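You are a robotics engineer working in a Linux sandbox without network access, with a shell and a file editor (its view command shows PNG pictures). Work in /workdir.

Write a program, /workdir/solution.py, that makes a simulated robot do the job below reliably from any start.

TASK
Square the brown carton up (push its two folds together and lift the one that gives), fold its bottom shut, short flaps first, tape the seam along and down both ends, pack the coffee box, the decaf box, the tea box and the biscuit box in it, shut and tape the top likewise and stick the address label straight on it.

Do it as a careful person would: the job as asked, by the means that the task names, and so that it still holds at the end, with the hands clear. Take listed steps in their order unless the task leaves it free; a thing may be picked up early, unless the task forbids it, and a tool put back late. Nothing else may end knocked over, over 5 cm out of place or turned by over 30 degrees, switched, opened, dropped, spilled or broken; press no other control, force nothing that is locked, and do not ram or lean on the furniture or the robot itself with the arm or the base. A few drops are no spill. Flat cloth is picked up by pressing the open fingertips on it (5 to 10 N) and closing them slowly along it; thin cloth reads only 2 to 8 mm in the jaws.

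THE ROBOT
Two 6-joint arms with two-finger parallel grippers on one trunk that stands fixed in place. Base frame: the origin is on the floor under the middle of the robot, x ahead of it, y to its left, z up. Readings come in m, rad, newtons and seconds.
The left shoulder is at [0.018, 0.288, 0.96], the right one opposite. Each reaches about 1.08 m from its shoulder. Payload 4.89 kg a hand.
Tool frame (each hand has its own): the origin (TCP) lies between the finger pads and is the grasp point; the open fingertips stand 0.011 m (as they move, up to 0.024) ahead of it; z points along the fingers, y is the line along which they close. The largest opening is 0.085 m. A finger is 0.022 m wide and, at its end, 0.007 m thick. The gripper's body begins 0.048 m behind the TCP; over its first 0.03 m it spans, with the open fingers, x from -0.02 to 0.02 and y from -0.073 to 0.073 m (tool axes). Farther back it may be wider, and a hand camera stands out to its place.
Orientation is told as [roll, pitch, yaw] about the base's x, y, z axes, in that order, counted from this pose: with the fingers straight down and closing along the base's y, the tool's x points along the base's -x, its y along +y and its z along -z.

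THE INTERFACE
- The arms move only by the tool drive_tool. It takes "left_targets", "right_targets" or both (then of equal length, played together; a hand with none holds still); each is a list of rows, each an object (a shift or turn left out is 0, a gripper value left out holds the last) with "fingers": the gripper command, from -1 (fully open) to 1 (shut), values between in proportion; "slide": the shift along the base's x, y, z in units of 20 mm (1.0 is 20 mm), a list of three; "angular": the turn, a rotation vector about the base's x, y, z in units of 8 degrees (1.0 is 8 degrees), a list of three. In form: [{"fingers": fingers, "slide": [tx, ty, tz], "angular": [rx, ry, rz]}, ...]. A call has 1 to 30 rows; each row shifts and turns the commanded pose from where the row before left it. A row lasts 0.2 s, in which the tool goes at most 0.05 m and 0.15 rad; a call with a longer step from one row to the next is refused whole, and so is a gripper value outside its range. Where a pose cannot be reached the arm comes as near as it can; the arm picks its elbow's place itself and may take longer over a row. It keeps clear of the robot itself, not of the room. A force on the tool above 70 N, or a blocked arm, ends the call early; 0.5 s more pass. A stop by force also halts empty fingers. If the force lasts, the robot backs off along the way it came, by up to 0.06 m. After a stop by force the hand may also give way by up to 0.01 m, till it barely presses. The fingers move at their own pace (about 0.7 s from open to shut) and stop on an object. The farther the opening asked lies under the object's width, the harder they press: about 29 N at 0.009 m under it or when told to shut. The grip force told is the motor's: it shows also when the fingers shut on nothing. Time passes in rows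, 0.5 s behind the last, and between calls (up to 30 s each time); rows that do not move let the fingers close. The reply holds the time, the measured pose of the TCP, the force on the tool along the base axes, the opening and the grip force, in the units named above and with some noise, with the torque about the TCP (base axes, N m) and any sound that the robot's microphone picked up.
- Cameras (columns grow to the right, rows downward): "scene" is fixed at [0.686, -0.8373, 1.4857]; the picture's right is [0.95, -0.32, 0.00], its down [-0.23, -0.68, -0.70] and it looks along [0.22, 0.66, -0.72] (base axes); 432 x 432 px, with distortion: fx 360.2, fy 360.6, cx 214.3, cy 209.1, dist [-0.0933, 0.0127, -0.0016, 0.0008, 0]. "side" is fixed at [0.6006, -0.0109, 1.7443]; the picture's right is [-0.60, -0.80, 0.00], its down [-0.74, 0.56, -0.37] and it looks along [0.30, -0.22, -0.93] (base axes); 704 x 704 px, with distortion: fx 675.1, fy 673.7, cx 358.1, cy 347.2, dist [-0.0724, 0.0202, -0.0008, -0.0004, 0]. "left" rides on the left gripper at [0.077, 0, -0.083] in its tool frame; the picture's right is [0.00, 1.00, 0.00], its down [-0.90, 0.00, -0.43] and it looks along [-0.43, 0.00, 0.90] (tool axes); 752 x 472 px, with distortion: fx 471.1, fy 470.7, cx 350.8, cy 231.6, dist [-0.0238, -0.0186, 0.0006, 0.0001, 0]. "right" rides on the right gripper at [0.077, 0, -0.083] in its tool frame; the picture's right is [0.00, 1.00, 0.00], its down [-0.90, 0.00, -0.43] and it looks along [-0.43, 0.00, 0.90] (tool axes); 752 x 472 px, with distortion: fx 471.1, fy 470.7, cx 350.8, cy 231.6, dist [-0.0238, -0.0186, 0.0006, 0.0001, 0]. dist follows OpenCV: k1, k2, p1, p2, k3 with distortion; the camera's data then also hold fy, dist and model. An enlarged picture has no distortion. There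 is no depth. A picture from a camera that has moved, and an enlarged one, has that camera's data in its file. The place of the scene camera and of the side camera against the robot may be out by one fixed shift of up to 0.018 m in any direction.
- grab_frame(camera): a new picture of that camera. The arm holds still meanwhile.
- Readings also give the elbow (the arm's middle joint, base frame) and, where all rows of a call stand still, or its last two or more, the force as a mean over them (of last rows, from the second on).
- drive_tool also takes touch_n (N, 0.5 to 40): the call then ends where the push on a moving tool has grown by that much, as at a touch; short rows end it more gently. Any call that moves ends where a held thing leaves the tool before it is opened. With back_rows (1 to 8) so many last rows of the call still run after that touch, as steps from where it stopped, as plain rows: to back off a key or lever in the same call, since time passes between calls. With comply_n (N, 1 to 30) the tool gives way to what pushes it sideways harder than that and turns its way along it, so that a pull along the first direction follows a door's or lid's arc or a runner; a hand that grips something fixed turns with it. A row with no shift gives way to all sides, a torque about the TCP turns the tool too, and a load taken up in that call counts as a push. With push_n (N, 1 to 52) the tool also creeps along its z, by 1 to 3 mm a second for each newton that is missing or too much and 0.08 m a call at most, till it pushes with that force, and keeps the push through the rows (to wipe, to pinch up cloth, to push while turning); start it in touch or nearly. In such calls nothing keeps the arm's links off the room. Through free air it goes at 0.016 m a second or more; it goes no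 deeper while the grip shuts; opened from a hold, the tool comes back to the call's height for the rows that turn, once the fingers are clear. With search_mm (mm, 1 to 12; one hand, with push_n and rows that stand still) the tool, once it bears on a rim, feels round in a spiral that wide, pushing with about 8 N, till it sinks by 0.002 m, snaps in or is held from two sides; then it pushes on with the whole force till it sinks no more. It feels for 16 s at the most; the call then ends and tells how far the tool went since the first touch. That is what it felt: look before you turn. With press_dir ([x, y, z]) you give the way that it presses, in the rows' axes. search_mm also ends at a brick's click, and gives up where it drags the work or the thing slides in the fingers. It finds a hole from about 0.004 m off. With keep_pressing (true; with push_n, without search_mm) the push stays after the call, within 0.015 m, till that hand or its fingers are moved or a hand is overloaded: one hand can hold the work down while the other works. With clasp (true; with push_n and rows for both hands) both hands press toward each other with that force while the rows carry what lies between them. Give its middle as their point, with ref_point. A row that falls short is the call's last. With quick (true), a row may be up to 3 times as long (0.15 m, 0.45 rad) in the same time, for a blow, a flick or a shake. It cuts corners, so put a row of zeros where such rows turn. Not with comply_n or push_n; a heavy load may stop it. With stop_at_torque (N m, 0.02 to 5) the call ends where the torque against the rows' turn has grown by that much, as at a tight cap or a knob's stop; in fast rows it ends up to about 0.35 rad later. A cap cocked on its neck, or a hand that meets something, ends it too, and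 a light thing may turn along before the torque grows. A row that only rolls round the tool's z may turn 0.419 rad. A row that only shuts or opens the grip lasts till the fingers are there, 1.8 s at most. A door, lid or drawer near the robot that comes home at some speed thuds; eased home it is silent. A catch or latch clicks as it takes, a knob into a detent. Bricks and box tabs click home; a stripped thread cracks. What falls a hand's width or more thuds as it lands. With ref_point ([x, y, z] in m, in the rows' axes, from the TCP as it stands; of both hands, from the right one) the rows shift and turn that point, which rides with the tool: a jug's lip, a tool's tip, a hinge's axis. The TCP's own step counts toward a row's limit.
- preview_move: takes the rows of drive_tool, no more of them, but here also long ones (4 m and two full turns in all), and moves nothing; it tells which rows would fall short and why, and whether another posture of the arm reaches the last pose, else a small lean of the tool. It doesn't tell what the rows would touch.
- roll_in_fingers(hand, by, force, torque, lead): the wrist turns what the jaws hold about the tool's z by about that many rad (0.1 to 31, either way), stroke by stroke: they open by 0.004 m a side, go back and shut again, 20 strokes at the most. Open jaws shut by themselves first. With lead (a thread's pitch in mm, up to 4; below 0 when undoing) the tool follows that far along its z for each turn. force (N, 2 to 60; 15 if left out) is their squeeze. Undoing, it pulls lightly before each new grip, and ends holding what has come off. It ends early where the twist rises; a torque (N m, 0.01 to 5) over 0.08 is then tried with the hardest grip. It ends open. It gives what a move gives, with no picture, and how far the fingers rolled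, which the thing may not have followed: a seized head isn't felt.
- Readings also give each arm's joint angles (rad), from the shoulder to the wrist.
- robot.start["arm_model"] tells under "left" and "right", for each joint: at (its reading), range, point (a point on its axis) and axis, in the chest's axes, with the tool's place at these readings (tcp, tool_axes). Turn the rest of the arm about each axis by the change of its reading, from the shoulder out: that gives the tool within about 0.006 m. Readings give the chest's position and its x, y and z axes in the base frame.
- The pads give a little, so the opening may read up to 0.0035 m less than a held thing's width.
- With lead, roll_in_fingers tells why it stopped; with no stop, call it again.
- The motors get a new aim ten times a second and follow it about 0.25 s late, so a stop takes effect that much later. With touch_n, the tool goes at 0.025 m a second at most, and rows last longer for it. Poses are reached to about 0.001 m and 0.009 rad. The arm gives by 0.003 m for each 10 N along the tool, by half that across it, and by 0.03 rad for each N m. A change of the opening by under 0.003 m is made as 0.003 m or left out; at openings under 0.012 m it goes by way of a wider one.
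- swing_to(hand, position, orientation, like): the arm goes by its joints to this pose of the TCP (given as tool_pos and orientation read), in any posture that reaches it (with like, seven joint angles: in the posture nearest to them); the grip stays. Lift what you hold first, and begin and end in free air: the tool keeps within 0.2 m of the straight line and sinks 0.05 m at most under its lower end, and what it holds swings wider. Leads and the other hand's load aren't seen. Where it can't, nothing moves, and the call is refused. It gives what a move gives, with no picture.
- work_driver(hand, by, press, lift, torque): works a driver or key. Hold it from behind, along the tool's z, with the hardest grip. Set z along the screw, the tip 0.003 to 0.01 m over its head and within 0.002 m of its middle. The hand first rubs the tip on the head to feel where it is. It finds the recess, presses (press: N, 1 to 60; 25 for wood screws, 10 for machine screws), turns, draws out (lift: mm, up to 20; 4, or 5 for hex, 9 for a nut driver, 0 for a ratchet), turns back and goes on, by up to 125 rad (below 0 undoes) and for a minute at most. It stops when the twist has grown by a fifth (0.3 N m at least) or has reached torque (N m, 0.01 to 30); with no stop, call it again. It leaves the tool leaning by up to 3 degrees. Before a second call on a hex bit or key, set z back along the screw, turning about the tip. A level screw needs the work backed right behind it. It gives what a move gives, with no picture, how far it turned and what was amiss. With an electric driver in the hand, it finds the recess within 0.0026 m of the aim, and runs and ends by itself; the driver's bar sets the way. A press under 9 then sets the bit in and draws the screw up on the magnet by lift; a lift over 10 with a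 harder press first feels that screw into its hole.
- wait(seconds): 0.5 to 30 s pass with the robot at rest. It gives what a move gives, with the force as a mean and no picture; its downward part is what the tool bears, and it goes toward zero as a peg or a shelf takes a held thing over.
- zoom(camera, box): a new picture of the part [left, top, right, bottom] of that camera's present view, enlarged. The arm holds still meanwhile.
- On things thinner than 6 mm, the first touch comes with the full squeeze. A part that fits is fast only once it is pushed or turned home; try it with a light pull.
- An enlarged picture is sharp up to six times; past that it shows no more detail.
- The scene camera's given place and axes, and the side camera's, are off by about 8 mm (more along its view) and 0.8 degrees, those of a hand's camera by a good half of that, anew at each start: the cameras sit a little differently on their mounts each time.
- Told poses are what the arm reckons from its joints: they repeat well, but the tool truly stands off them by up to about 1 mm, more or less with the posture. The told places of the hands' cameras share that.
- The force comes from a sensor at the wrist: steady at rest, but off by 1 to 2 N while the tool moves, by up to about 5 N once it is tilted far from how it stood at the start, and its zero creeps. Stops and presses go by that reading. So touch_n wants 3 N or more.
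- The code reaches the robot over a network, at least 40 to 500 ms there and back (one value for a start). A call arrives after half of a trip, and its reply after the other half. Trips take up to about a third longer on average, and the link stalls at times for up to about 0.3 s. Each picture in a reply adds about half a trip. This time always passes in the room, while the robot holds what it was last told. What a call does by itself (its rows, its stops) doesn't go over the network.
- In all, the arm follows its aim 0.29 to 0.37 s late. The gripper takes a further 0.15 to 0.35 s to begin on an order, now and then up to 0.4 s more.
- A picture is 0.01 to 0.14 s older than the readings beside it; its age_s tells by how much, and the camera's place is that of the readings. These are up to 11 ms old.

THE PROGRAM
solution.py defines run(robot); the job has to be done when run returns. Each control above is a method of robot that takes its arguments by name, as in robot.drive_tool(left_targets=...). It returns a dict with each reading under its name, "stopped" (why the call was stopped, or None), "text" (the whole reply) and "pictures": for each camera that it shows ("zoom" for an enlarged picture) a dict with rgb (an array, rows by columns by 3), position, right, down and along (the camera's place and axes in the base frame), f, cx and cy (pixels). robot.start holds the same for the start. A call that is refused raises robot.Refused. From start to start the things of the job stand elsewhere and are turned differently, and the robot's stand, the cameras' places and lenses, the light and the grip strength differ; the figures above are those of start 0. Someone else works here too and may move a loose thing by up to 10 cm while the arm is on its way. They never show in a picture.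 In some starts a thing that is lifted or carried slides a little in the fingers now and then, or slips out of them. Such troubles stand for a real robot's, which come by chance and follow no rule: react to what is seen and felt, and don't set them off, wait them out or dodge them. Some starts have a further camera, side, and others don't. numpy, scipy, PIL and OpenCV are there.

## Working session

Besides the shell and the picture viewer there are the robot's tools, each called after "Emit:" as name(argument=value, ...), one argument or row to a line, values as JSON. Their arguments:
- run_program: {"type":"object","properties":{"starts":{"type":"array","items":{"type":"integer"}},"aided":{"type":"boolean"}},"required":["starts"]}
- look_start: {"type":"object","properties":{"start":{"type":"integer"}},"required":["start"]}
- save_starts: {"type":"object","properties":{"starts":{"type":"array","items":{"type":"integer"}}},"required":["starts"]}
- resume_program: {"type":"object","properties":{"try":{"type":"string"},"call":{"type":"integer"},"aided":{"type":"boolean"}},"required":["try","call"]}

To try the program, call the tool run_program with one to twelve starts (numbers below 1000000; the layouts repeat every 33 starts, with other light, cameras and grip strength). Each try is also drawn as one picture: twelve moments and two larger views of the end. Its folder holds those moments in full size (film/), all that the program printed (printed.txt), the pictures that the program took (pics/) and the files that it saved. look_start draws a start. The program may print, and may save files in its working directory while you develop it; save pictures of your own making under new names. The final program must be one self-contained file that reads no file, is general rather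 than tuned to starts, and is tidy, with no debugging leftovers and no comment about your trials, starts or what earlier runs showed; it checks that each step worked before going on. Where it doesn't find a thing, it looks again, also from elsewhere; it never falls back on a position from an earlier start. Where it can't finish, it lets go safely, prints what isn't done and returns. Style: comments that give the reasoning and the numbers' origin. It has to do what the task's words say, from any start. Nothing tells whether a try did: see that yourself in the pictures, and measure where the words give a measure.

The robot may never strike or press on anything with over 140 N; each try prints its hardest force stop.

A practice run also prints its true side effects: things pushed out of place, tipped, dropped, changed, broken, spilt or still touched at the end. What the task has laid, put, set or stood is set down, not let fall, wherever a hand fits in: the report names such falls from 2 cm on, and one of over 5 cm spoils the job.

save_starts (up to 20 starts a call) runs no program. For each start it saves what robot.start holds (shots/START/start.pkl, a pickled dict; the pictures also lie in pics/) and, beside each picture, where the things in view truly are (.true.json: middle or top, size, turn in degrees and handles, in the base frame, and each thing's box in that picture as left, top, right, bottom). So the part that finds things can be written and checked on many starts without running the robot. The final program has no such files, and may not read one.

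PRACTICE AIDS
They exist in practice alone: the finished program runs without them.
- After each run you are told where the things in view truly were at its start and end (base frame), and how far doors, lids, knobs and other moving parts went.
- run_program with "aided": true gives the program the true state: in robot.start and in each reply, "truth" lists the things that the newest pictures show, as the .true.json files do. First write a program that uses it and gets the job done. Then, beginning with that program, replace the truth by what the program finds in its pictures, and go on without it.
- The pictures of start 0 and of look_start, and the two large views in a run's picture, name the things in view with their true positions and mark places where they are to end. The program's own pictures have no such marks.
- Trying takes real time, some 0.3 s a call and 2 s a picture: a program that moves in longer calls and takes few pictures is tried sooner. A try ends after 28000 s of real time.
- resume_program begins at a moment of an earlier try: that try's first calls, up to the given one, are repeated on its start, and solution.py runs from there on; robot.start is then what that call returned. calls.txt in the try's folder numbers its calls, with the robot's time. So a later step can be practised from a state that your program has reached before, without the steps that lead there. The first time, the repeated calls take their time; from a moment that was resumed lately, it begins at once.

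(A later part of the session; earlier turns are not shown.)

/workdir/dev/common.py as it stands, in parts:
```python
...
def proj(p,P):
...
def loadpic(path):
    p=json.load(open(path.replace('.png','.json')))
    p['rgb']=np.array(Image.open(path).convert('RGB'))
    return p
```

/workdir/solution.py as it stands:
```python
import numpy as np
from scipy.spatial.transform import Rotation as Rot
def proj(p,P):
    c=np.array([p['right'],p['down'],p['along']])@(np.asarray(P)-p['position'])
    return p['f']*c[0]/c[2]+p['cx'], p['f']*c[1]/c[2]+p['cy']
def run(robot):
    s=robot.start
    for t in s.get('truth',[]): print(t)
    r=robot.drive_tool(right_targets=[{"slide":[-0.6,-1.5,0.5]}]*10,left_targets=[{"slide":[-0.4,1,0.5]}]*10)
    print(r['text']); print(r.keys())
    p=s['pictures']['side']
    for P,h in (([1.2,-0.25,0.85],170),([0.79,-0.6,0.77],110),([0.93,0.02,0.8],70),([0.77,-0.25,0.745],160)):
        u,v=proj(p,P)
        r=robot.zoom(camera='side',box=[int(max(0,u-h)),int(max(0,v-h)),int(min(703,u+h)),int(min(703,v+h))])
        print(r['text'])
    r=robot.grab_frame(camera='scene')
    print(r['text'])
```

Emit:
run_program(
  starts=[23],
  aided=true,
)

```text
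start 23: the program ran to its end; ended at 3 s after 6 calls; force stops 0; side effects: none; picture: runs/003_start23/film.png
truly, at the start (base frame, m): brown carton middle [0.77, -0.205, 0.742], turned -90.0 degrees; coffee box middle [0.665, -0.005, 0.761], turned -86.0 degrees; brown carton inside top [0.725, -0.205, 0.818], turned -90.0 degrees; decaf box middle [0.692, 0.114, 0.761], turned 28.0 degrees; tea box middle [0.784, -0.03, 0.76], turned -175.0 degrees; biscuit box middle [0.82, 0.146, 0.759], turned 52.0 degrees; address label middle [0.933, 0.02, 0.815], turned -90.0 degrees; brown carton back bottom flap middle [0.681, -0.355, 0.751], turned to 0.0 degrees (shut 90.0, open 0.0); brown carton back wall middle [0.77, -0.355, 0.751], turned to 178.0 degrees (shut 90.0, open 0.0); brown carton back top flap middle [0.859, -0.355, 0.751], turned to 0.0 degrees (shut 90.0, open 0.0); red tape gun middle [0.789, -0.606, 0.769], turned 10.0 degrees; brown carton front bottom flap middle [0.681, -0.205, 0.742], turned to 0.0 degrees (shut 90.0, open 0.0); brown carton left bottom flap middle [0.685, -0.17, 0.748], turned to 0.0 degrees (shut 90.0, open 0.0); brown carton left wall middle [0.77, -0.17, 0.748], turned to 2.0 degrees (shut 90.0, open 0.0); brown carton front top flap middle [0.859, -0.205, 0.742], turned to 0.0 degrees (shut 90.0, open 0.0); brown carton left top flap middle [0.855, -0.17, 0.748], turned to 0.0 degrees (shut 90.0, open 0.0)
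truly, at the end (base frame, m): brown carton middle [0.77, -0.205, 0.742], turned -90.0 degrees; coffee box middle [0.665, -0.005, 0.761], turned -86.0 degrees; brown carton inside top [0.725, -0.205, 0.818], turned -90.0 degrees; decaf box middle [0.692, 0.114, 0.761], turned 28.0 degrees; tea box middle [0.784, -0.03, 0.76], turned -175.0 degrees; biscuit box middle [0.82, 0.146, 0.759], turned 52.0 degrees; address label middle [0.933, 0.02, 0.815], turned -90.0 degrees
truly, parts that move: brown carton back bottom flap turns from 90 (shut) to 0 (open) degrees: 0 at the start, 0 to 0 on the way, 0 at the end; brown carton back wall turns from 90 (shut) to 0 (open) degrees: 178 at the start, 178 to 178 on the way, 178 at the end; brown carton back top flap turns from 90 (shut) to 0 (open) degrees: 0 at the start, 0 to 0 on the way, 0 at the end; brown carton front bottom flap turns from 90 (shut) to 0 (open) degrees: 0 at the start, 0 to 0 on the way, 0 at the end; brown carton left bottom flap turns from 90 (shut) to 0 (open) degrees: 0 at the start, 0 to 0 on the way, 0 at the end; brown carton left wall turns from 90 (shut) to 0 (open) degrees: 2 at the start, 2 to 2 on the way, 2 at the end; brown carton front top flap turns from 90 (shut) to 0 (open) degrees: 0 at the start, 0 to 0 on the way, 0 at the end; brown carton left top flap turns from 90 (shut) to 0 (open) degrees: 0 at the start, 0 to 0 on the way, 0 at the end
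s': [0.0, 1.0, 0.0], 'pivot': [0.719, -0.205, 0.742], 'now': 0.0, 'shut_open': [90.0, 0.0]}
{'name': 'brown carton left bottom flap', 'centre': [0.685, -0.17, 0.748], 'handles': [[0.655, -0.194, 0.749]], 'moves': 'turns', 'axis': [0.0, -1.0, 0.03], 'pivot': [0.723, -0.17, 0.748], 'now': 0.0, 'shut_open': [90.0, 0.0]}
{'name': 'brown carton left wall', 'centre': [0.77, -0.17, 0.748], 'moves': 'turns', 'axis': [-1.0, 0.0, 0.0], 'pivot': [0.77, -0.245, 0.749], 'now': 2.0, 'shut_open': [90.0, 0.0]}
{'name': 'brown carton front top flap', 'centre': [0.859, -0.205, 0.742], 'handles': [[0.889, -0.205, 0.742]], 'moves': 'turns', 'axis': [0.0, -1.0, 0.0], 'pivot': [0.821, -0.205, 0.742], 'now': 0.0, 'shut_open': [90.0, 0.0]}
{'name': 'brown carton left top flap', 'centre': [0.855, -0.17, 0.748], 'handles': [[0.885, -0.17, 0.748]], 'moves': 'turns', 'axis': [0.0, 1.0, -0.03], 'pivot': [0.817, -0.17, 0.748], 'now': 0.0, 'shut_open': [90.0, 0.0]}
t: 2.7
left_tool_pos: [0.4555, 0.363, 1.1848]
left_orientation: [-0.004, -0.002, 0.0]
left_wrist_force: [0.1, -0.3, -0.6]
left_ft_torque: [0.04, 0.03, 0.0]
left_gripper_width: 0.0852
left_grasp_force: 0.1
left_joint angles: [-0.201, -0.265, 0.0, 1.691, 1.426, 1.567, -0.201]
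left_elbow: [-0.0481, 0.391, 1.37]
right_tool_pos: [0.5256, -0.7222, 1.1135]
right_orientation: [0.002, -0.002, 0.0]
right_wrist_force: [0.4, -0.2, -0.7]
right_ft_torque: [0.01, 0.06, -0.01]
right_gripper_width: 0.0852
right_grasp_force: 0.0
right_joint angles: [-0.82, 0.112, 0.0, 1.527, 1.637, 1.569, -0.822]
right_elbow: [0.0981, -0.4499, 1.382]
left joints allow a turn about the tool's z of: [2.793, -3.142]
right joints allow a turn about the tool's z of: [3.84, -2.094]
chest position: [-0.0001, -0.0001, 0.9598]
chest axes: [[1.0, 0.0, 0.0], [0.0, 1.0, 0.0], [0.0, 0.0, 1.0]]
dict_keys(['stopped', 'text', 't', 'left_tool_pos', 'left_orientation', 'left_wrist_force', 'left_ft_torque', 'left_gripper_width', 'left_grasp_force', 'left_joint angles', 'left_elbow', 'right_tool_pos', 'right_orientation', 'right_wrist_force', 'right_ft_torque', 'right_gripper_width', 'right_grasp_force', 'right_joint angles', 'right_elbow', "left joints allow a turn about the tool's z of", "right joints allow a turn about the tool's z of", 'chest position', 'chest axes', 'truth', 'pictures'])
2.02 times; it has an f, cx and cy of its own
3.09 times; it has an f, cx and cy of its own
4.94 times; it has an f, cx and cy of its own
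2.17 times; it has an f, cx and cy of its own
taken
```

```bash
cd /workdir; ls -R runs/003_start23; cat runs/003_start23/calls.txt
```

```text
runs/003_start23:
calls.txt
film
film.png
pics
printed.txt
solution.py

runs/003_start23/film:
00_0s.png
01_0s.png
02_0s.png
03_3s.png
04_3s.png
05_3s.png
06_3s.png
07_3s.png
08_3s.png
09_3s.png
10_3s.png
11_3s.png

runs/003_start23/pics:
000_left.json
000_left.png
000_right.json
000_right.png
000_scene.json
000_scene.png
000_side.json
000_side.png
002_zoom.json
002_zoom.png
003_zoom.json
003_zoom.png
004_zoom.json
004_zoom.png
005_zoom.json
005_zoom.png
006_scene.json
006_scene.png
1 2.7 s drive_tool
2 2.8 s zoom
3 2.9 s zoom
4 3.0 s zoom
5 3.1 s zoom
6 3.2 s grab_frame
```

View /workdir/runs/003_start23/pics/002_zoom.png

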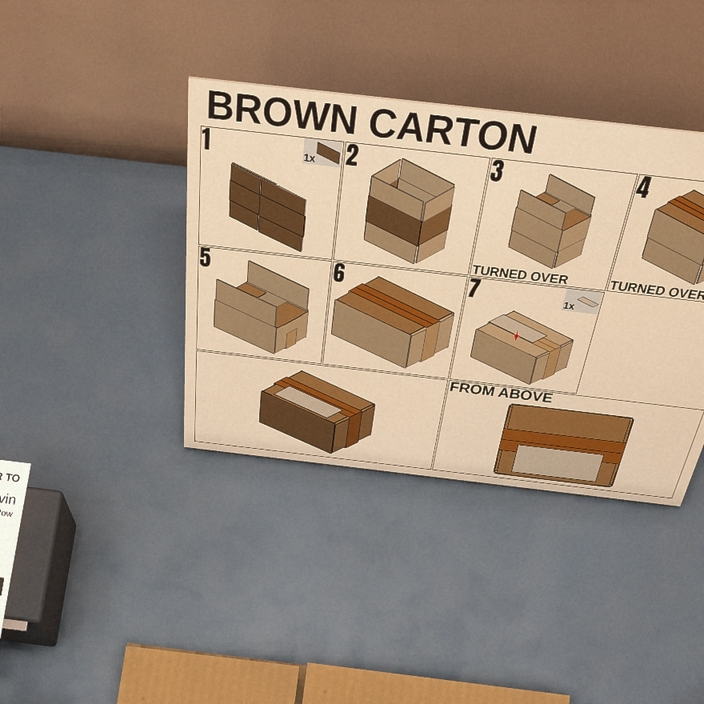

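View /workdir/runs/003_start23/pics/003_zoom.png

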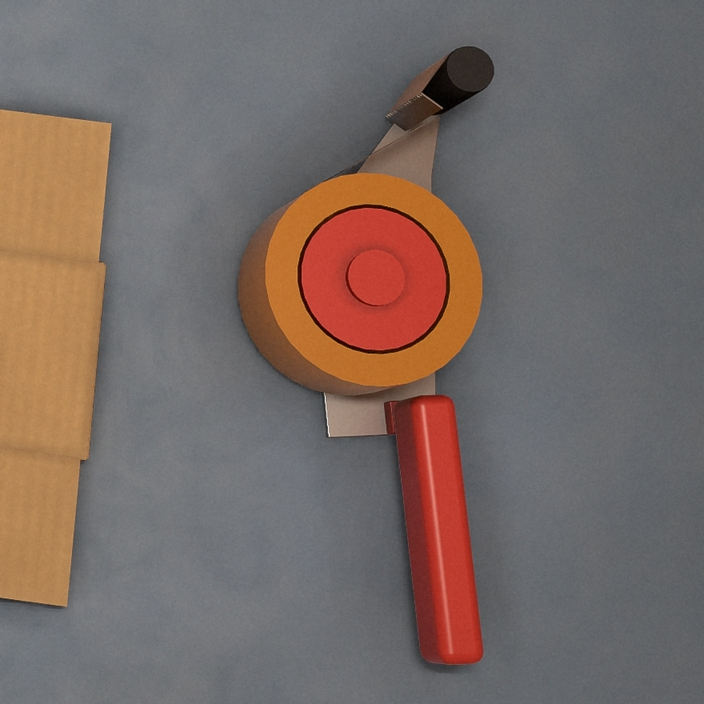

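View /workdir/runs/003_start23/pics/004_zoom.png

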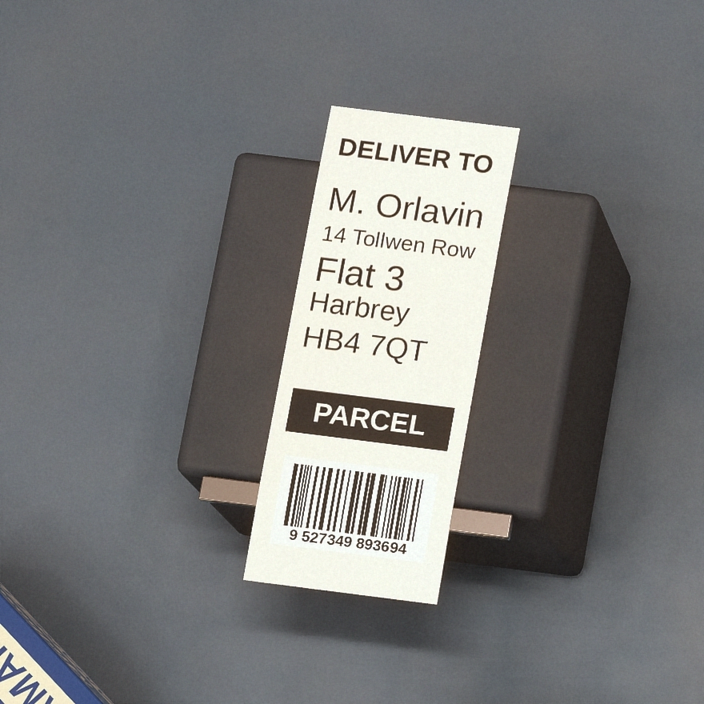

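View /workdir/runs/003_start23/film.png

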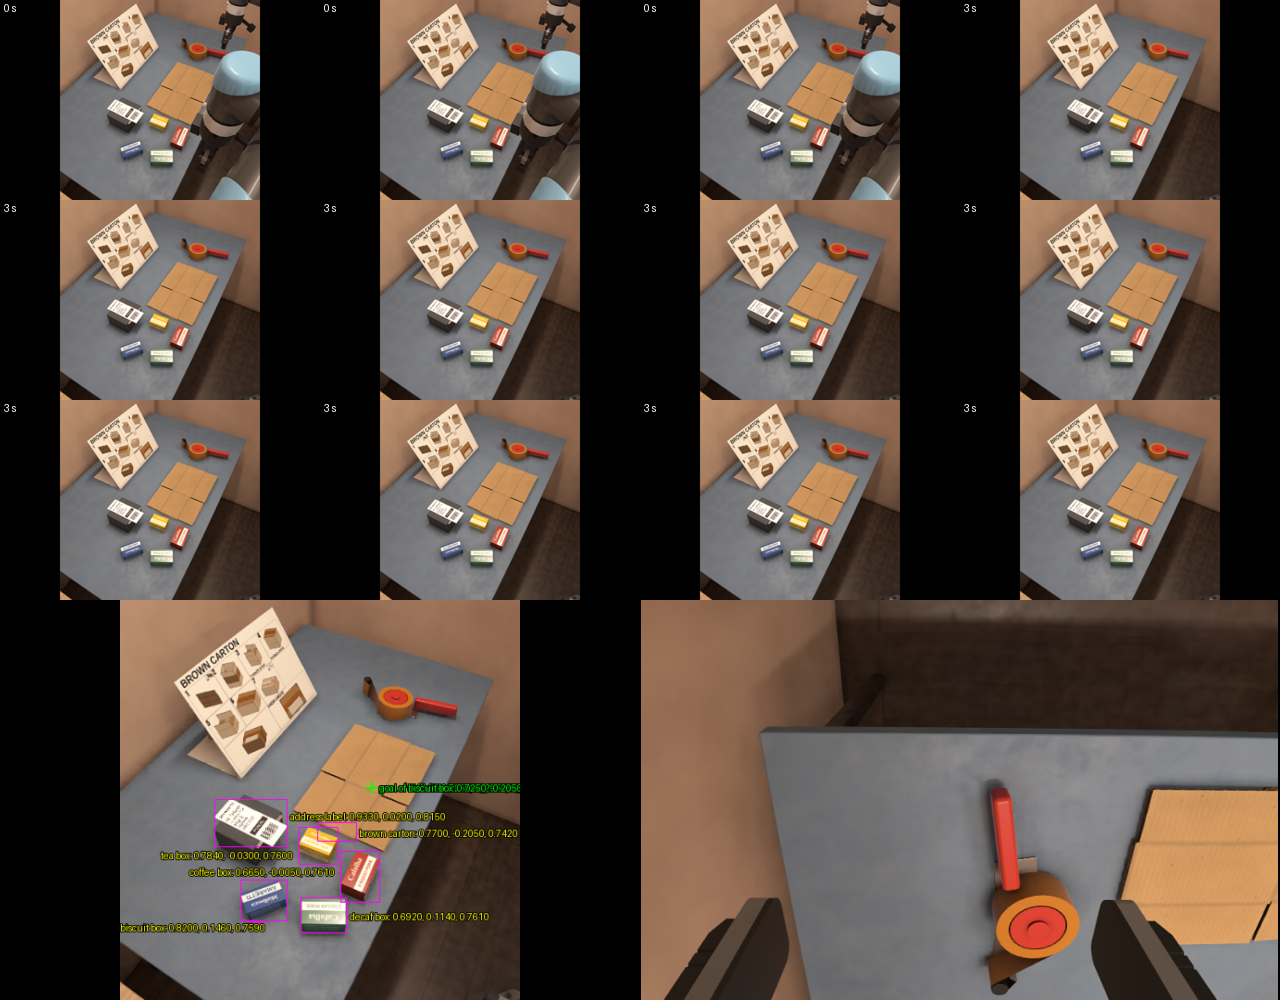

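```bash
cd /workdir; python3 -c "import mujoco; print(mujoco.__version__)"; cat > dev/xlib.py <<'E'
"""Exploration helpers (development only)."""
import numpy as np, cv2, math
from scipy.spatial.transform import Rotation as Rot
np.set_printoptions(precision=4,suppress=True,linewidth=160)
DOWN=np.diag([-1.,1,-1])
X,Y,Z=np.eye(3)
def V(*a): return np.array(a,float)
def unit(v): v=np.asarray(v,float); return v/np.linalg.norm(v)
def rot(axis,deg): return Rot.from_rotvec(unit(axis)*math.radians(deg)).as_matrix()
def frame(z,y):
    z=unit(z); y=unit(np.asarray(y,float)-z*np.dot(y,z)); return np.c_[np.cross(y,z),y,z]
def rv(R): return Rot.from_matrix(R).as_rotvec()
def rpy(R): return Rot.from_matrix(R@DOWN.T).as_euler('xyz')
def fing(w): return float(np.clip(1-2*w/0.085,-1,1))
L,R_='left','right'
class Bot:
    def __init__(s,robot):
        s.r=robot; s.last=robot.start; s.cmd={}; s.n=0
        for h in (L,R_): s.sync(h)
    def pos(s,h): return np.array(s.last[h+'_tool_pos'])
    def ori(s,h): return Rot.from_euler('xyz',s.last[h+'_orientation']).as_matrix()@DOWN
    def force(s,h): return np.array(s.last[h+'_wrist_force'])
    def width(s,h): return s.last[h+'_gripper_width']
    def sync(s,h): s.cmd[h]=(s.pos(h),s.ori(h))
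    def show(s,tag='',hands=(L,R_)):
        o=f"[{s.n}] {tag} t={s.last['t']}"
        for h in hands:
            o+=f" | {h[0].upper()} p={s.pos(h)} e={np.round((s.pos(h)-s.cmd[h][0])*1000,1)} F={s.force(h)} T={s.last[h+'_ft_torque']} w={s.width(h)}"
        print(o)
        extra=[l for l in s.last['text'].split('\n') if not l.startswith(('t:','left','right','chest'))]
        if extra or s.last['stopped']: print('     >>',s.last['stopped'],extra)
    def rows(s,h,poses):
        p,R=s.cmd[h]; out=[]
        for e in poses:
            row={'slide':((e[0]-p)/0.02).tolist(),'angular':(np.degrees(rv(e[1]@R.T))/8).tolist()}
            if len(e)>2 and e[2] is not None: row['fingers']=fing(e[2])
            out.append(row); p,R=e[0],e[1]
        return out
    def play(s,paths,tag='',quiet=False,**kw):
        n=max(len(v) for v in paths.values())
        paths={h:list(v)+[v[-1]]*(n-len(v)) for h,v in paths.items()}
        for i in range(0,n,30):
            a={h+'_targets':s.rows(h,v[i:i+30]) for h,v in paths.items()}
            s.last=s.r.drive_tool(**a,**kw); s.n+=1
            for h,v in paths.items(): s.cmd[h]=tuple(v[i:i+30][-1][:2])
            if not quiet or s.last['stopped']: s.show(tag,tuple(paths))
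            if s.last['stopped'] or 'push_n' in kw:
                for h in paths: s.sync(h)
                if s.last['stopped']: return s.last['stopped']
    def line(s,a,b,n):
        w=rv(b[1]@a[1].T)
        return [(a[0]+(b[0]-a[0])*k/n,Rot.from_rotvec(w*k/n).as_matrix()@a[1],b[2] if len(b)>2 else None) for k in range(1,n+1)]
    def go(s,left=None,right=None,step=0.04,turn=0.13,tag='go',**kw):
        g={}
        for h,t in ((L,left),(R_,right)):
            if t is not None:
                t=list(t)+[None]*(3-len(t))
                g[h]=(np.asarray(t[0],float) if t[0] is not None else s.cmd[h][0],t[1] if t[1] is not None else s.cmd[h][1],t[2])
        n=max(max(1,math.ceil(np.linalg.norm(t[0]-s.cmd[h][0])/step),math.ceil(np.linalg.norm(rv(t[1]@s.cmd[h][1].T))/turn)) for h,t in g.items())
        return s.play({h:s.line(s.cmd[h],t,n) for h,t in g.items()},tag,**kw)
    def by(s,left=None,right=None,**kw):
        return s.go(left=None if left is None else (s.cmd[L][0]+np.asarray(left),),right=None if right is None else (s.cmd[R_][0]+np.asarray(right),),**kw)
    def grip(s,left=None,right=None):
        s.play({h:[(*s.cmd[h],w)] for h,w in ((L,left),(R_,right)) if w is not None},'grip')
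    def wait(s,t):
        s.last=s.r.wait(seconds=t); s.n+=1; s.show('wait')
    def pic(s,cam):
        r=s.r.grab_frame(camera=cam); s.n+=1; s.truth=r.get('truth',[]); return r['pictures'][cam]
    def zoom(s,cam,P,half):
        p=s.cams[cam]
        c=np.array([p['right'],p['down'],p['along']])@(np.asarray(P)-p['position'])
        u,v=p['f']*c[0]/c[2]+p['cx'], p['f']*c[1]/c[2]+p['cy']; h=p['f']*half/c[2]
        H,W=p['rgb'].shape[:2]
        u=np.clip(u,h,W-h); v=np.clip(v,h,H-h)
        r=s.r.zoom(camera=cam,box=[int(u-h),int(v-h),int(u+h),int(v+h)]); s.n+=1; s.truth=r.get('truth',[]); return r['pictures']['zoom']
    def tr(s,word='carton'):
        print('   truth:',' ; '.join(f"{t['name'].replace('brown carton','C')} {t.get('centre',t.get('top'))} "+(f"{t['now']}" if 'now' in t else f"y{t.get('yaw')} t{t.get('tilt')}") for t in s.truth if word in t['name']))
def look_pose(cam_pos,target,right):
    """tool pose that puts the hand camera at cam_pos looking at target"""
    a=unit(np.asarray(target,float)-cam_pos); r=unit(np.asarray(right,float)-a*np.dot(right,a)); d=np.cross(a,r)
    C=np.c_[r,d,a]; Ct=np.c_[[0,1,0],[-0.9021,0,-0.4315],[-0.4315,0,0.9021]]
    R=Rot.from_matrix(C@Ct.T).as_matrix()
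    return np.asarray(cam_pos,float)-R@V(0.077,0,-0.083),R
E
cat > dev/mont.py <<'E'
import sys,glob,cv2,numpy as np,os
# usage: mont.py run cols cell [filter...]  -> /workdir/m.png
run=sys.argv[1]
if run=='last': run=sorted(glob.glob('/workdir/runs/*'),key=os.path.getmtime)[-1]
elif not os.path.isdir(run): run=glob.glob(f'/workdir/runs/{run}*')[0]
cols=int(sys.argv[2]); cell=int(sys.argv[3]); flt=sys.argv[4:]
fs=[f for f in sorted(glob.glob(run+'/pics/*.png')) if not os.path.basename(f).startswith('000')]
if flt==['film']: fs=sorted(glob.glob(run+'/film/*.png'))
elif flt:
    def ok(f):
        b=os.path.basename(f); n=int(b.split('_')[0])
        for x in flt:
            if '-' in x:
                a,c=x.split('-')
                if int(a)<=n<=int(c): return True
            elif x.isdigit():
                if int(x)==n: return True
            elif x in b: return True
        return False
    fs=[f for f in fs if ok(f)]
ims=[cv2.imread(f) for f in fs]
ch=int(cell*max(i.shape[0]/i.shape[1] for i in ims))
out=[]
for f,im in zip(fs,ims):
    k=min(cell/im.shape[1],ch/im.shape[0]); im=cv2.resize(im,None,fx=k,fy=k,interpolation=cv2.INTER_AREA if k<1 else cv2.INTER_CUBIC)
    c=np.zeros((ch,cell,3),np.uint8); c[:im.shape[0],:im.shape[1]]=im[:ch,:cell]
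    cv2.putText(c,os.path.basename(f)[:-4],(4,16),0,0.55,(0,255,255),2); out.append(c)
while len(out)%cols: out.append(out[0]*0)
cv2.imwrite('/workdir/m.png',np.vstack([np.hstack(out[i:i+cols]) for i in range(0,len(out),cols)]))
print(run,len(fs))
E
cat > dev/mk.sh <<'E'
#!/bin/bash
# mk.sh : solution.py = xlib + stdin
cat /workdir/dev/xlib.py - > /workdir/solution.py; python3 -m py_compile /workdir/solution.py
E
chmod +x dev/mk.sh; dev/mk.sh <<'E'
def run(robot):
    b=Bot(robot); b.cams=robot.start['pictures']
    tip=V(0.925,-0.61,0.77)
    for cp,rt in ((tip+V(-0.02,0,0.2),Y),(tip+V(-0.05,0.13,0.16),V(1,0.3,0)*-1+Y*0),(tip+V(-0.08,-0.13,0.15),V(-1,0.6,0)*-1*0+V(-0.8,0.5,0)),(V(0.76,-0.61,1.02),Y)):
        tg=tip if cp[2]<1 else V(0.79,-0.61,0.77)
        a=unit(tg-cp); 
        if abs(a[1])>0.3: rt=np.cross(Z,a)
        b.go(right=(V(0.72,-0.6,1.05),))
        b.go(right=look_pose(cp,tg,rt))
        b.pic('right')
        if cp[2]<1: robot.zoom(camera='right',box=[350-150,231-94,350+150,231+94])
    tg=V(0.87,0.02,0.81)
    for cp in (V(0.70,0.02,0.95),V(0.80,0.2,0.93)):
        b.go(left=(V(0.7,0.1,1.05),))
        b.go(left=look_pose(cp,tg,np.cross(Z,tg-cp)))
        b.pic('left')
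    b.cams=robot.start['pictures']
    b.go(left=(V(0.55,0.3,1.1),DOWN))
    b.zoom('scene',V(0.9,0.02,0.8),0.12)
    b.zoom('scene',V(0.85,-0.6,0.78),0.16)
    b.zoom('side',V(1.17,-0.33,0.8),0.14)
E
```

```text
3.10.0
```

Emit:
run_program(
  starts=[23],
)

```text
start 23: the program ran to its end; ended at 32 s after 25 calls; force stops 0; side effects: none; picture: runs/004_start23/film.png
truly, at the start (base frame, m): brown carton middle [0.77, -0.205, 0.742], turned -90.0 degrees; coffee box middle [0.665, -0.005, 0.761], turned -86.0 degrees; brown carton inside top [0.725, -0.205, 0.818], turned -90.0 degrees; decaf box middle [0.692, 0.114, 0.761], turned 28.0 degrees; tea box middle [0.784, -0.03, 0.76], turned -175.0 degrees; biscuit box middle [0.82, 0.146, 0.759], turned 52.0 degrees; address label middle [0.933, 0.02, 0.815], turned -90.0 degrees; brown carton back bottom flap middle [0.681, -0.355, 0.751], turned to 0.0 degrees (shut 90.0, open 0.0); brown carton back wall middle [0.77, -0.355, 0.751], turned to 178.0 degrees (shut 90.0, open 0.0); brown carton back top flap middle [0.859, -0.355, 0.751], turned to 0.0 degrees (shut 90.0, open 0.0); red tape gun middle [0.789, -0.606, 0.769], turned 10.0 degrees; brown carton front bottom flap middle [0.681, -0.205, 0.742], turned to 0.0 degrees (shut 90.0, open 0.0); brown carton left bottom flap middle [0.685, -0.17, 0.748], turned to 0.0 degrees (shut 90.0, open 0.0); brown carton left wall middle [0.77, -0.17, 0.748], turned to 2.0 degrees (shut 90.0, open 0.0); brown carton front top flap middle [0.859, -0.205, 0.742], turned to 0.0 degrees (shut 90.0, open 0.0); brown carton left top flap middle [0.855, -0.17, 0.748], turned to 0.0 degrees (shut 90.0, open 0.0)
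truly, at the end (base frame, m): brown carton middle [0.77, -0.205, 0.742], turned -90.0 degrees; coffee box middle [0.665, -0.005, 0.761], turned -86.0 degrees; brown carton inside top [0.725, -0.205, 0.818], turned -90.0 degrees; decaf box middle [0.692, 0.114, 0.761], turned 28.0 degrees; tea box middle [0.784, -0.03, 0.76], turned -175.0 degrees; biscuit box middle [0.82, 0.146, 0.759], turned 52.0 degrees; address label middle [0.933, 0.02, 0.815], turned -90.0 degrees; red tape gun middle [0.789, -0.606, 0.769], turned 10.0 degrees; brown carton right wall middle [0.77, -0.39, 0.744], turned to 2.0 degrees (shut 90.0, open 0.0); brown carton right bottom flap middle [0.685, -0.39, 0.744], turned to -0.0 degrees (shut 90.0, open 0.0); brown carton right top flap middle [0.855, -0.39, 0.744], turned to -0.0 degrees (shut 90.0, open 0.0); brown carton back wall middle [0.77, -0.355, 0.751], turned to 178.0 degrees (shut 90.0, open 0.0); brown carton back bottom flap middle [0.681, -0.355, 0.751], turned to 0.0 degrees (shut 90.0, open 0.0); brown carton back top flap middle [0.859, -0.355, 0.751], turned to 0.0 degrees (shut 90.0, open 0.0)
truly, parts that move: brown carton back bottom flap turns from 90 (shut) to 0 (open) degrees: 0 at the start, 0 to 0 on the way, 0 at the end; brown carton back wall turns from 90 (shut) to 0 (open) degrees: 178 at the start, 178 to 178 on the way, 178 at the end; brown carton back top flap turns from 90 (shut) to 0 (open) degrees: 0 at the start, 0 to 0 on the way, 0 at the end; brown carton front bottom flap turns from 90 (shut) to 0 (open) degrees: 0 at the start, 0 to 0 on the way, 0 at the end; brown carton left bottom flap turns from 90 (shut) to 0 (open) degrees: 0 at the start, 0 to 0 on the way, 0 at the end; brown carton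 left wall turns from 90 (shut) to 0 (open) degrees: 2 at the start, 2 to 2 on the way, 2 at the end; brown carton front top flap turns from 90 (shut) to 0 (open) degrees: 0 at the start, 0 to 0 on the way, 0 at the end; brown carton left top flap turns from 90 (shut) to 0 (open) degrees: 0 at the start, 0 to 0 on the way, 0 at the end
[1] go t=1.7 | R p=[ 0.7196 -0.6     1.0499] e=[-0.4  0.  -0.1] F=[ 0.6 -0.3 -0.5] T=[0.02, 0.1, 0.0] w=0.0852
[2] go t=3.8 | R p=[ 0.8781 -0.6065  0.9229] e=[-71.1   3.5  57.1] F=[0.  0.  0.5] T=[0.01, 0.0, -0.02] w=0.0852
[4] go t=6.3 | R p=[ 0.6477 -0.597   1.1064] e=[-72.3   3.   56.4] F=[ 0.4  0.  -0.7] T=[-0.01, 0.09, -0.01] w=0.0852
[5] go t=9.3 | R p=[ 0.8378 -0.5662  0.927 ] e=[-71.8   3.7  56.4] F=[ 1.3 -0.9  0.6] T=[0.16, 0.19, -0.01] w=0.0852
[7] go t=11.6 | R p=[ 0.6475 -0.5967  1.106 ] e=[-72.5   3.3  56. ] F=[ 1.5 -0.2  0. ] T=[0.05, 0.2, -0.05] w=0.0852
[8] go t=15.8 | R p=[ 0.8255 -0.6509  0.9246] e=[-72.3   3.3  56.4] F=[ 1.  -1.  -0.4] T=[0.12, 0.11, 0.07] w=0.0852
[10] go t=18.1 | R p=[ 0.6477 -0.5974  1.1061] e=[-72.3   2.6  56.1] F=[ 0.2 -1.7 -0.4] T=[0.2, 0.03, 0.04] w=0.0852
[11] go t=20.8 | R p=[ 0.734  -0.6065  0.9737] e=[-72.3   3.5  57. ] F=[ 0.4 -0.1 -0.3] T=[0.02, 0.07, 0.0] w=0.0852
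[13] go t=22.6 | L p=[0.7    0.0996 1.0506] e=[ 0.  -0.4  0.6] F=[-0.5  0.2 -0.5] T=[-0.05, -0.07, 0.01] w=0.0852
[14] go t=24.3 | L p=[0.8041 0.0198 0.907 ] e=[-0.7 -0.2 -0.3] F=[-2.7 -0.5 -0.3] T=[-0.02, -0.35, 0.0] w=0.0852
[16] go t=26.2 | L p=[0.699  0.1005 1.0506] e=[-1.   0.5  0.6] F=[-2.4 -0.7 -0.7] T=[0.03, -0.33, 0.02] w=0.0852
[17] go t=29.1 | L p=[0.8399 0.0985 0.9025] e=[0.2 0.6 1. ] F=[-1.9 -0.6  1.4] T=[0.13, -0.24, 0.16] w=0.0852
[19] go t=32.1 | L p=[0.5505 0.3004 1.1001] e=[0.5 0.4 0.1] F=[-0.1 -0.2 -0.7] T=[0.03, 0.03, -0.01] w=0.0852
```

```bash
cd /workdir; python3 dev/mont.py 004 3 660
```

```text
/workdir/runs/004_start23 12
```

View /workdir/m.png

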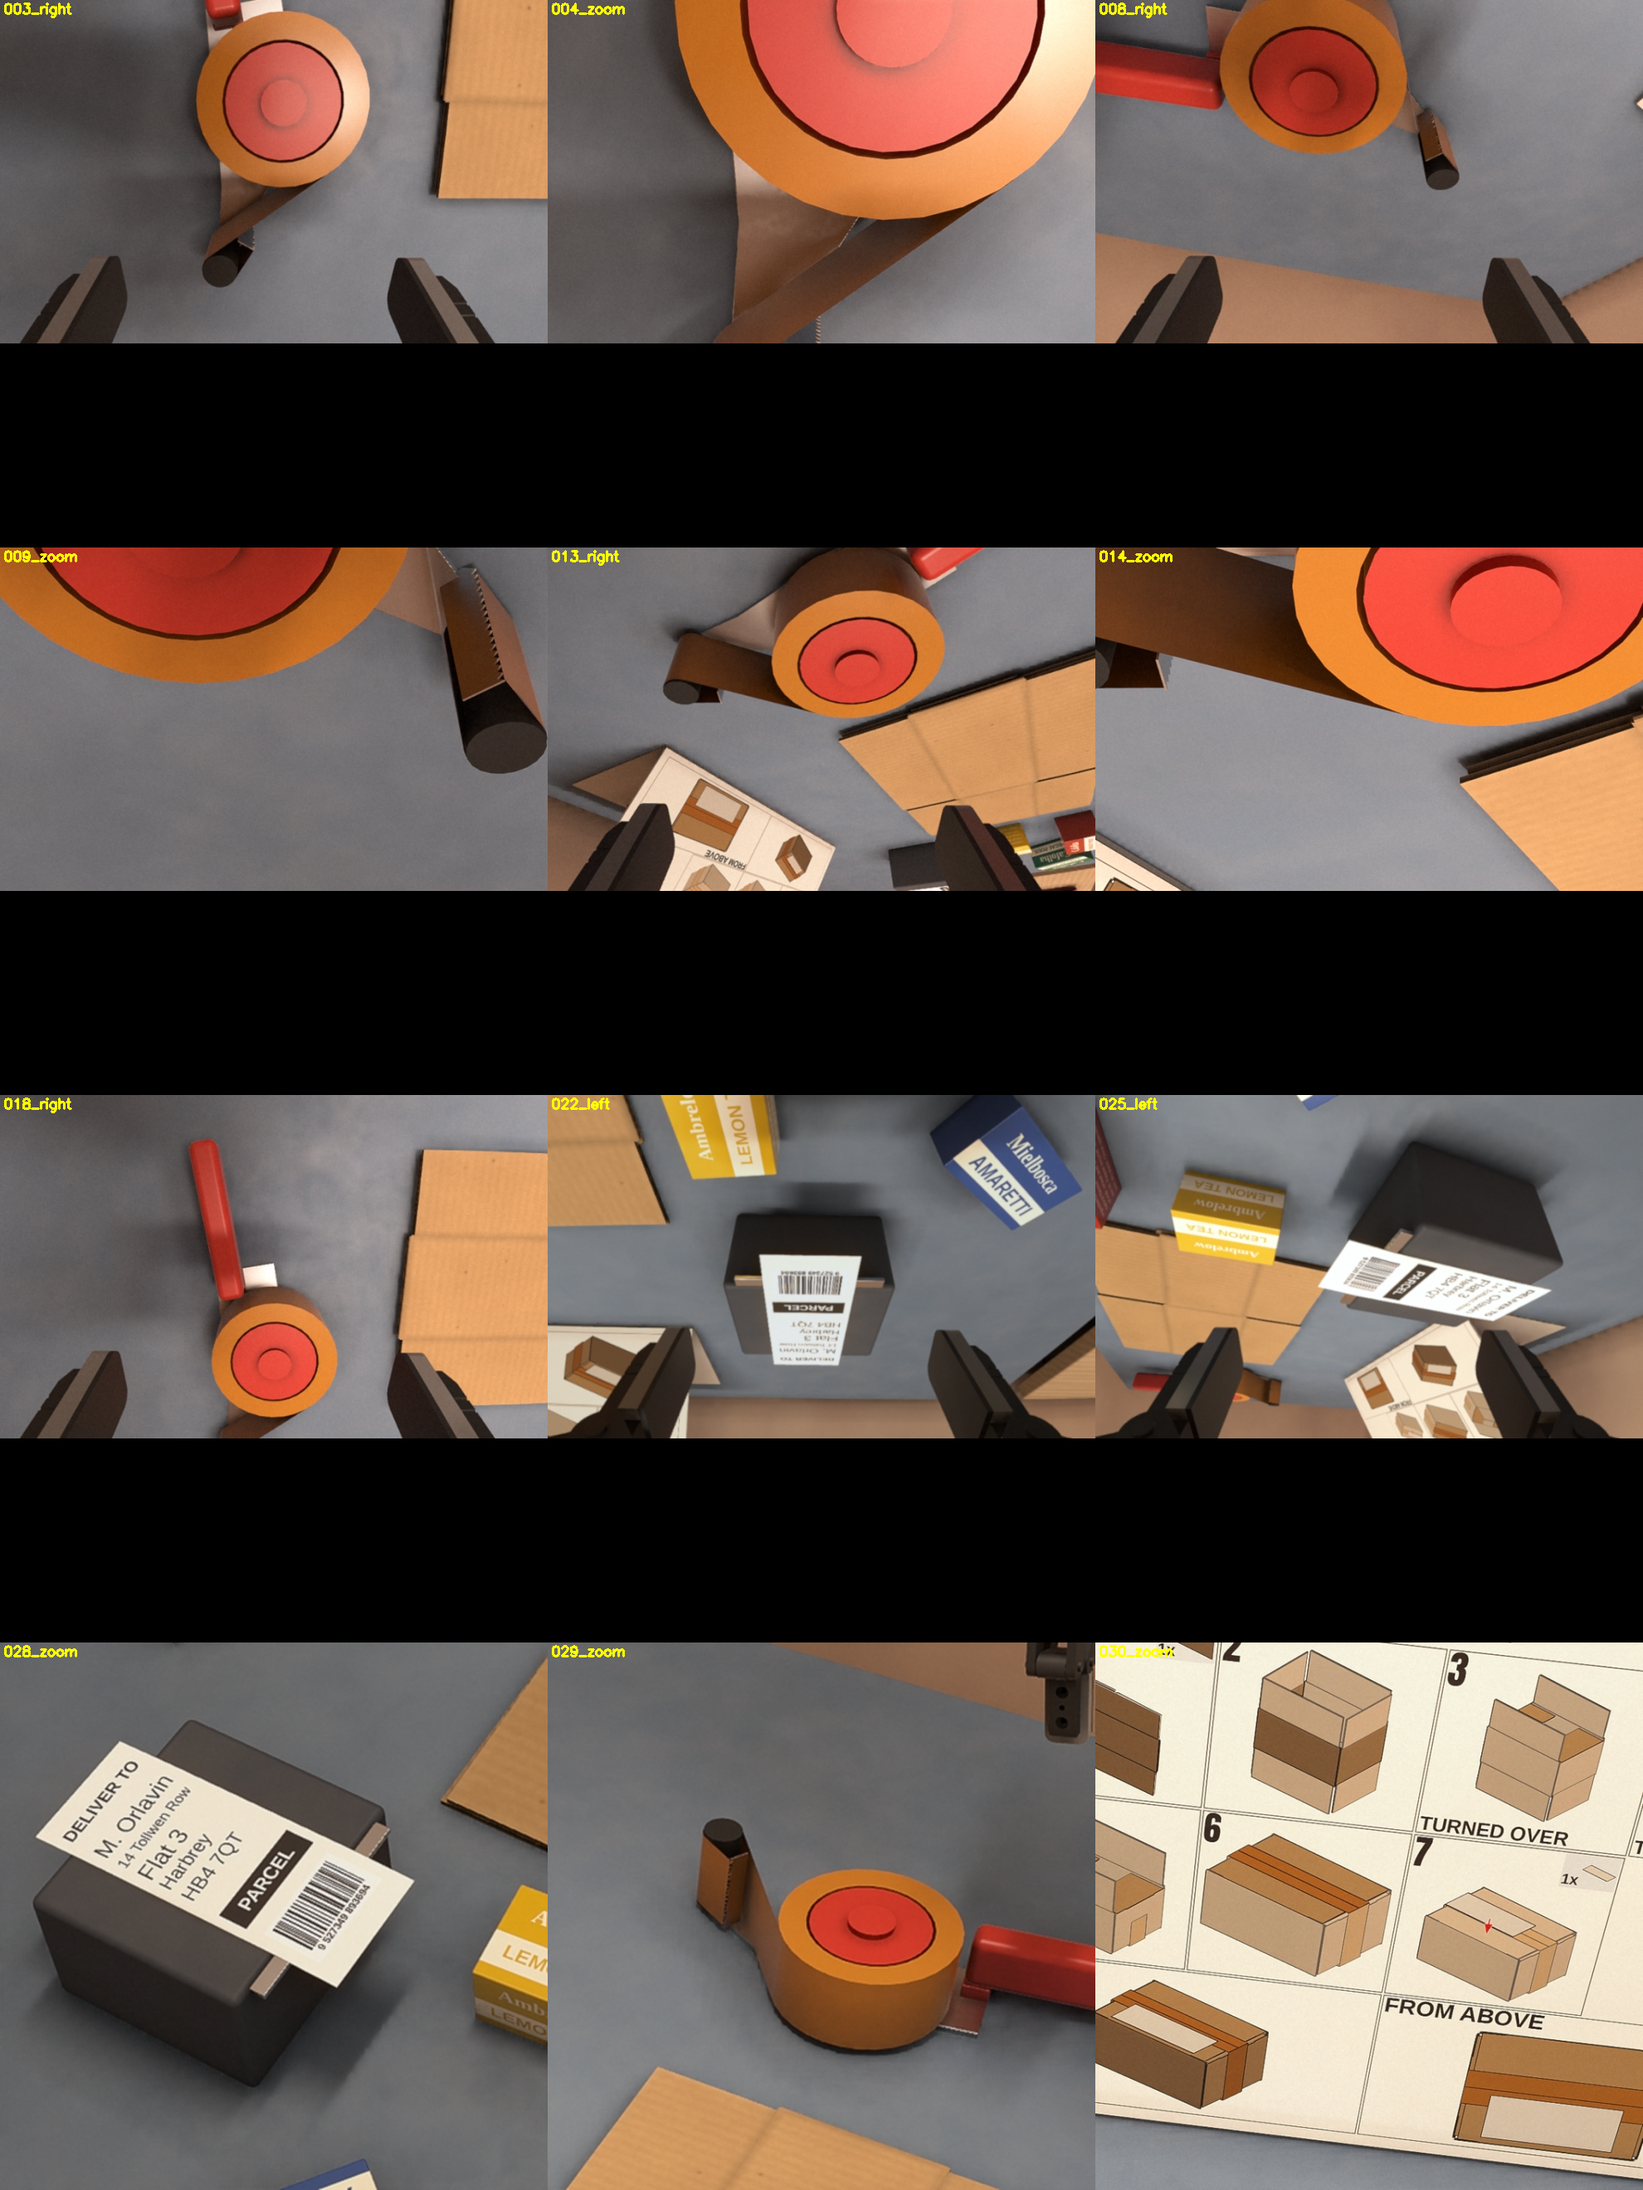

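```bash
cd /workdir/dev; cat >> common.py <<'E'
def planeview(p,O,ex,ey,x0,x1,y0,y1,res,grid=0.01):
    """picture resampled on plane O+x*ex+y*ey; x right, y up"""
    xs=np.arange(x0,x1,res); ys=np.arange(y1,y0,-res)
    Xg,Yg=np.meshgrid(xs,ys)
    P=np.asarray(O)+Xg[...,None]*np.asarray(ex)+Yg[...,None]*np.asarray(ey)
    uv=proj(p,P).astype(np.float32)
    im=cv2.remap(p['rgb'],uv[...,0],uv[...,1],cv2.INTER_CUBIC)
    if grid:
        o=im.copy()
        for x in np.arange(np.ceil(x0/grid)*grid,x1,grid):
            u=int(round((x-x0)/res)); cv2.line(o,(u,0),(u,im.shape[0]),(0,255,255),1)
            cv2.putText(im,f'{x*1000:.0f}',(u+2,12),0,0.38,(255,255,0),1)
        for y in np.arange(np.ceil(y0/grid)*grid,y1,grid):
            v=int(round((y1-y)/res)); cv2.line(o,(0,v),(im.shape[1],v),(0,255,255),1)
            cv2.putText(im,f'{y*1000:.0f}',(2,v-2),0,0.38,(255,255,0),1)
        im=cv2.addWeighted(im,0.75,o,0.25,0)
    return im
def run(n): return glob.glob(f'/workdir/runs/{n}*')[0]
def save(im,name='m'): Image.fromarray(im).save(f'/workdir/{name}.png')
E
python3 - <<'E'
from common import *
a=np.radians(10); ex=np.array([np.cos(a),np.sin(a),0]); ey=np.array([-np.sin(a),np.cos(a),0])
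p=loadpic(run('004')+'/pics/003_right.png'); q=loadpic(run('004')+'/pics/018_right.png'); r=loadpic(run('003')+'/pics/003_zoom.png')
A=planeview(p,[0.7,-0.639,0.7945],ex,ey,0.03,0.27,-0.04,0.10,0.00025)
B=planeview(q,[0.7,-0.639,0.782],ex,ey,-0.08,0.16,-0.04,0.10,0.00025)
C=planeview(r,[0.7,-0.639,0.7945],ex,ey,-0.1,0.28,-0.05,0.11,0.000396,0.02)
save(np.vstack([A,B,C[:,:A.shape[1]]]))
E
```

```text
(no output)
```

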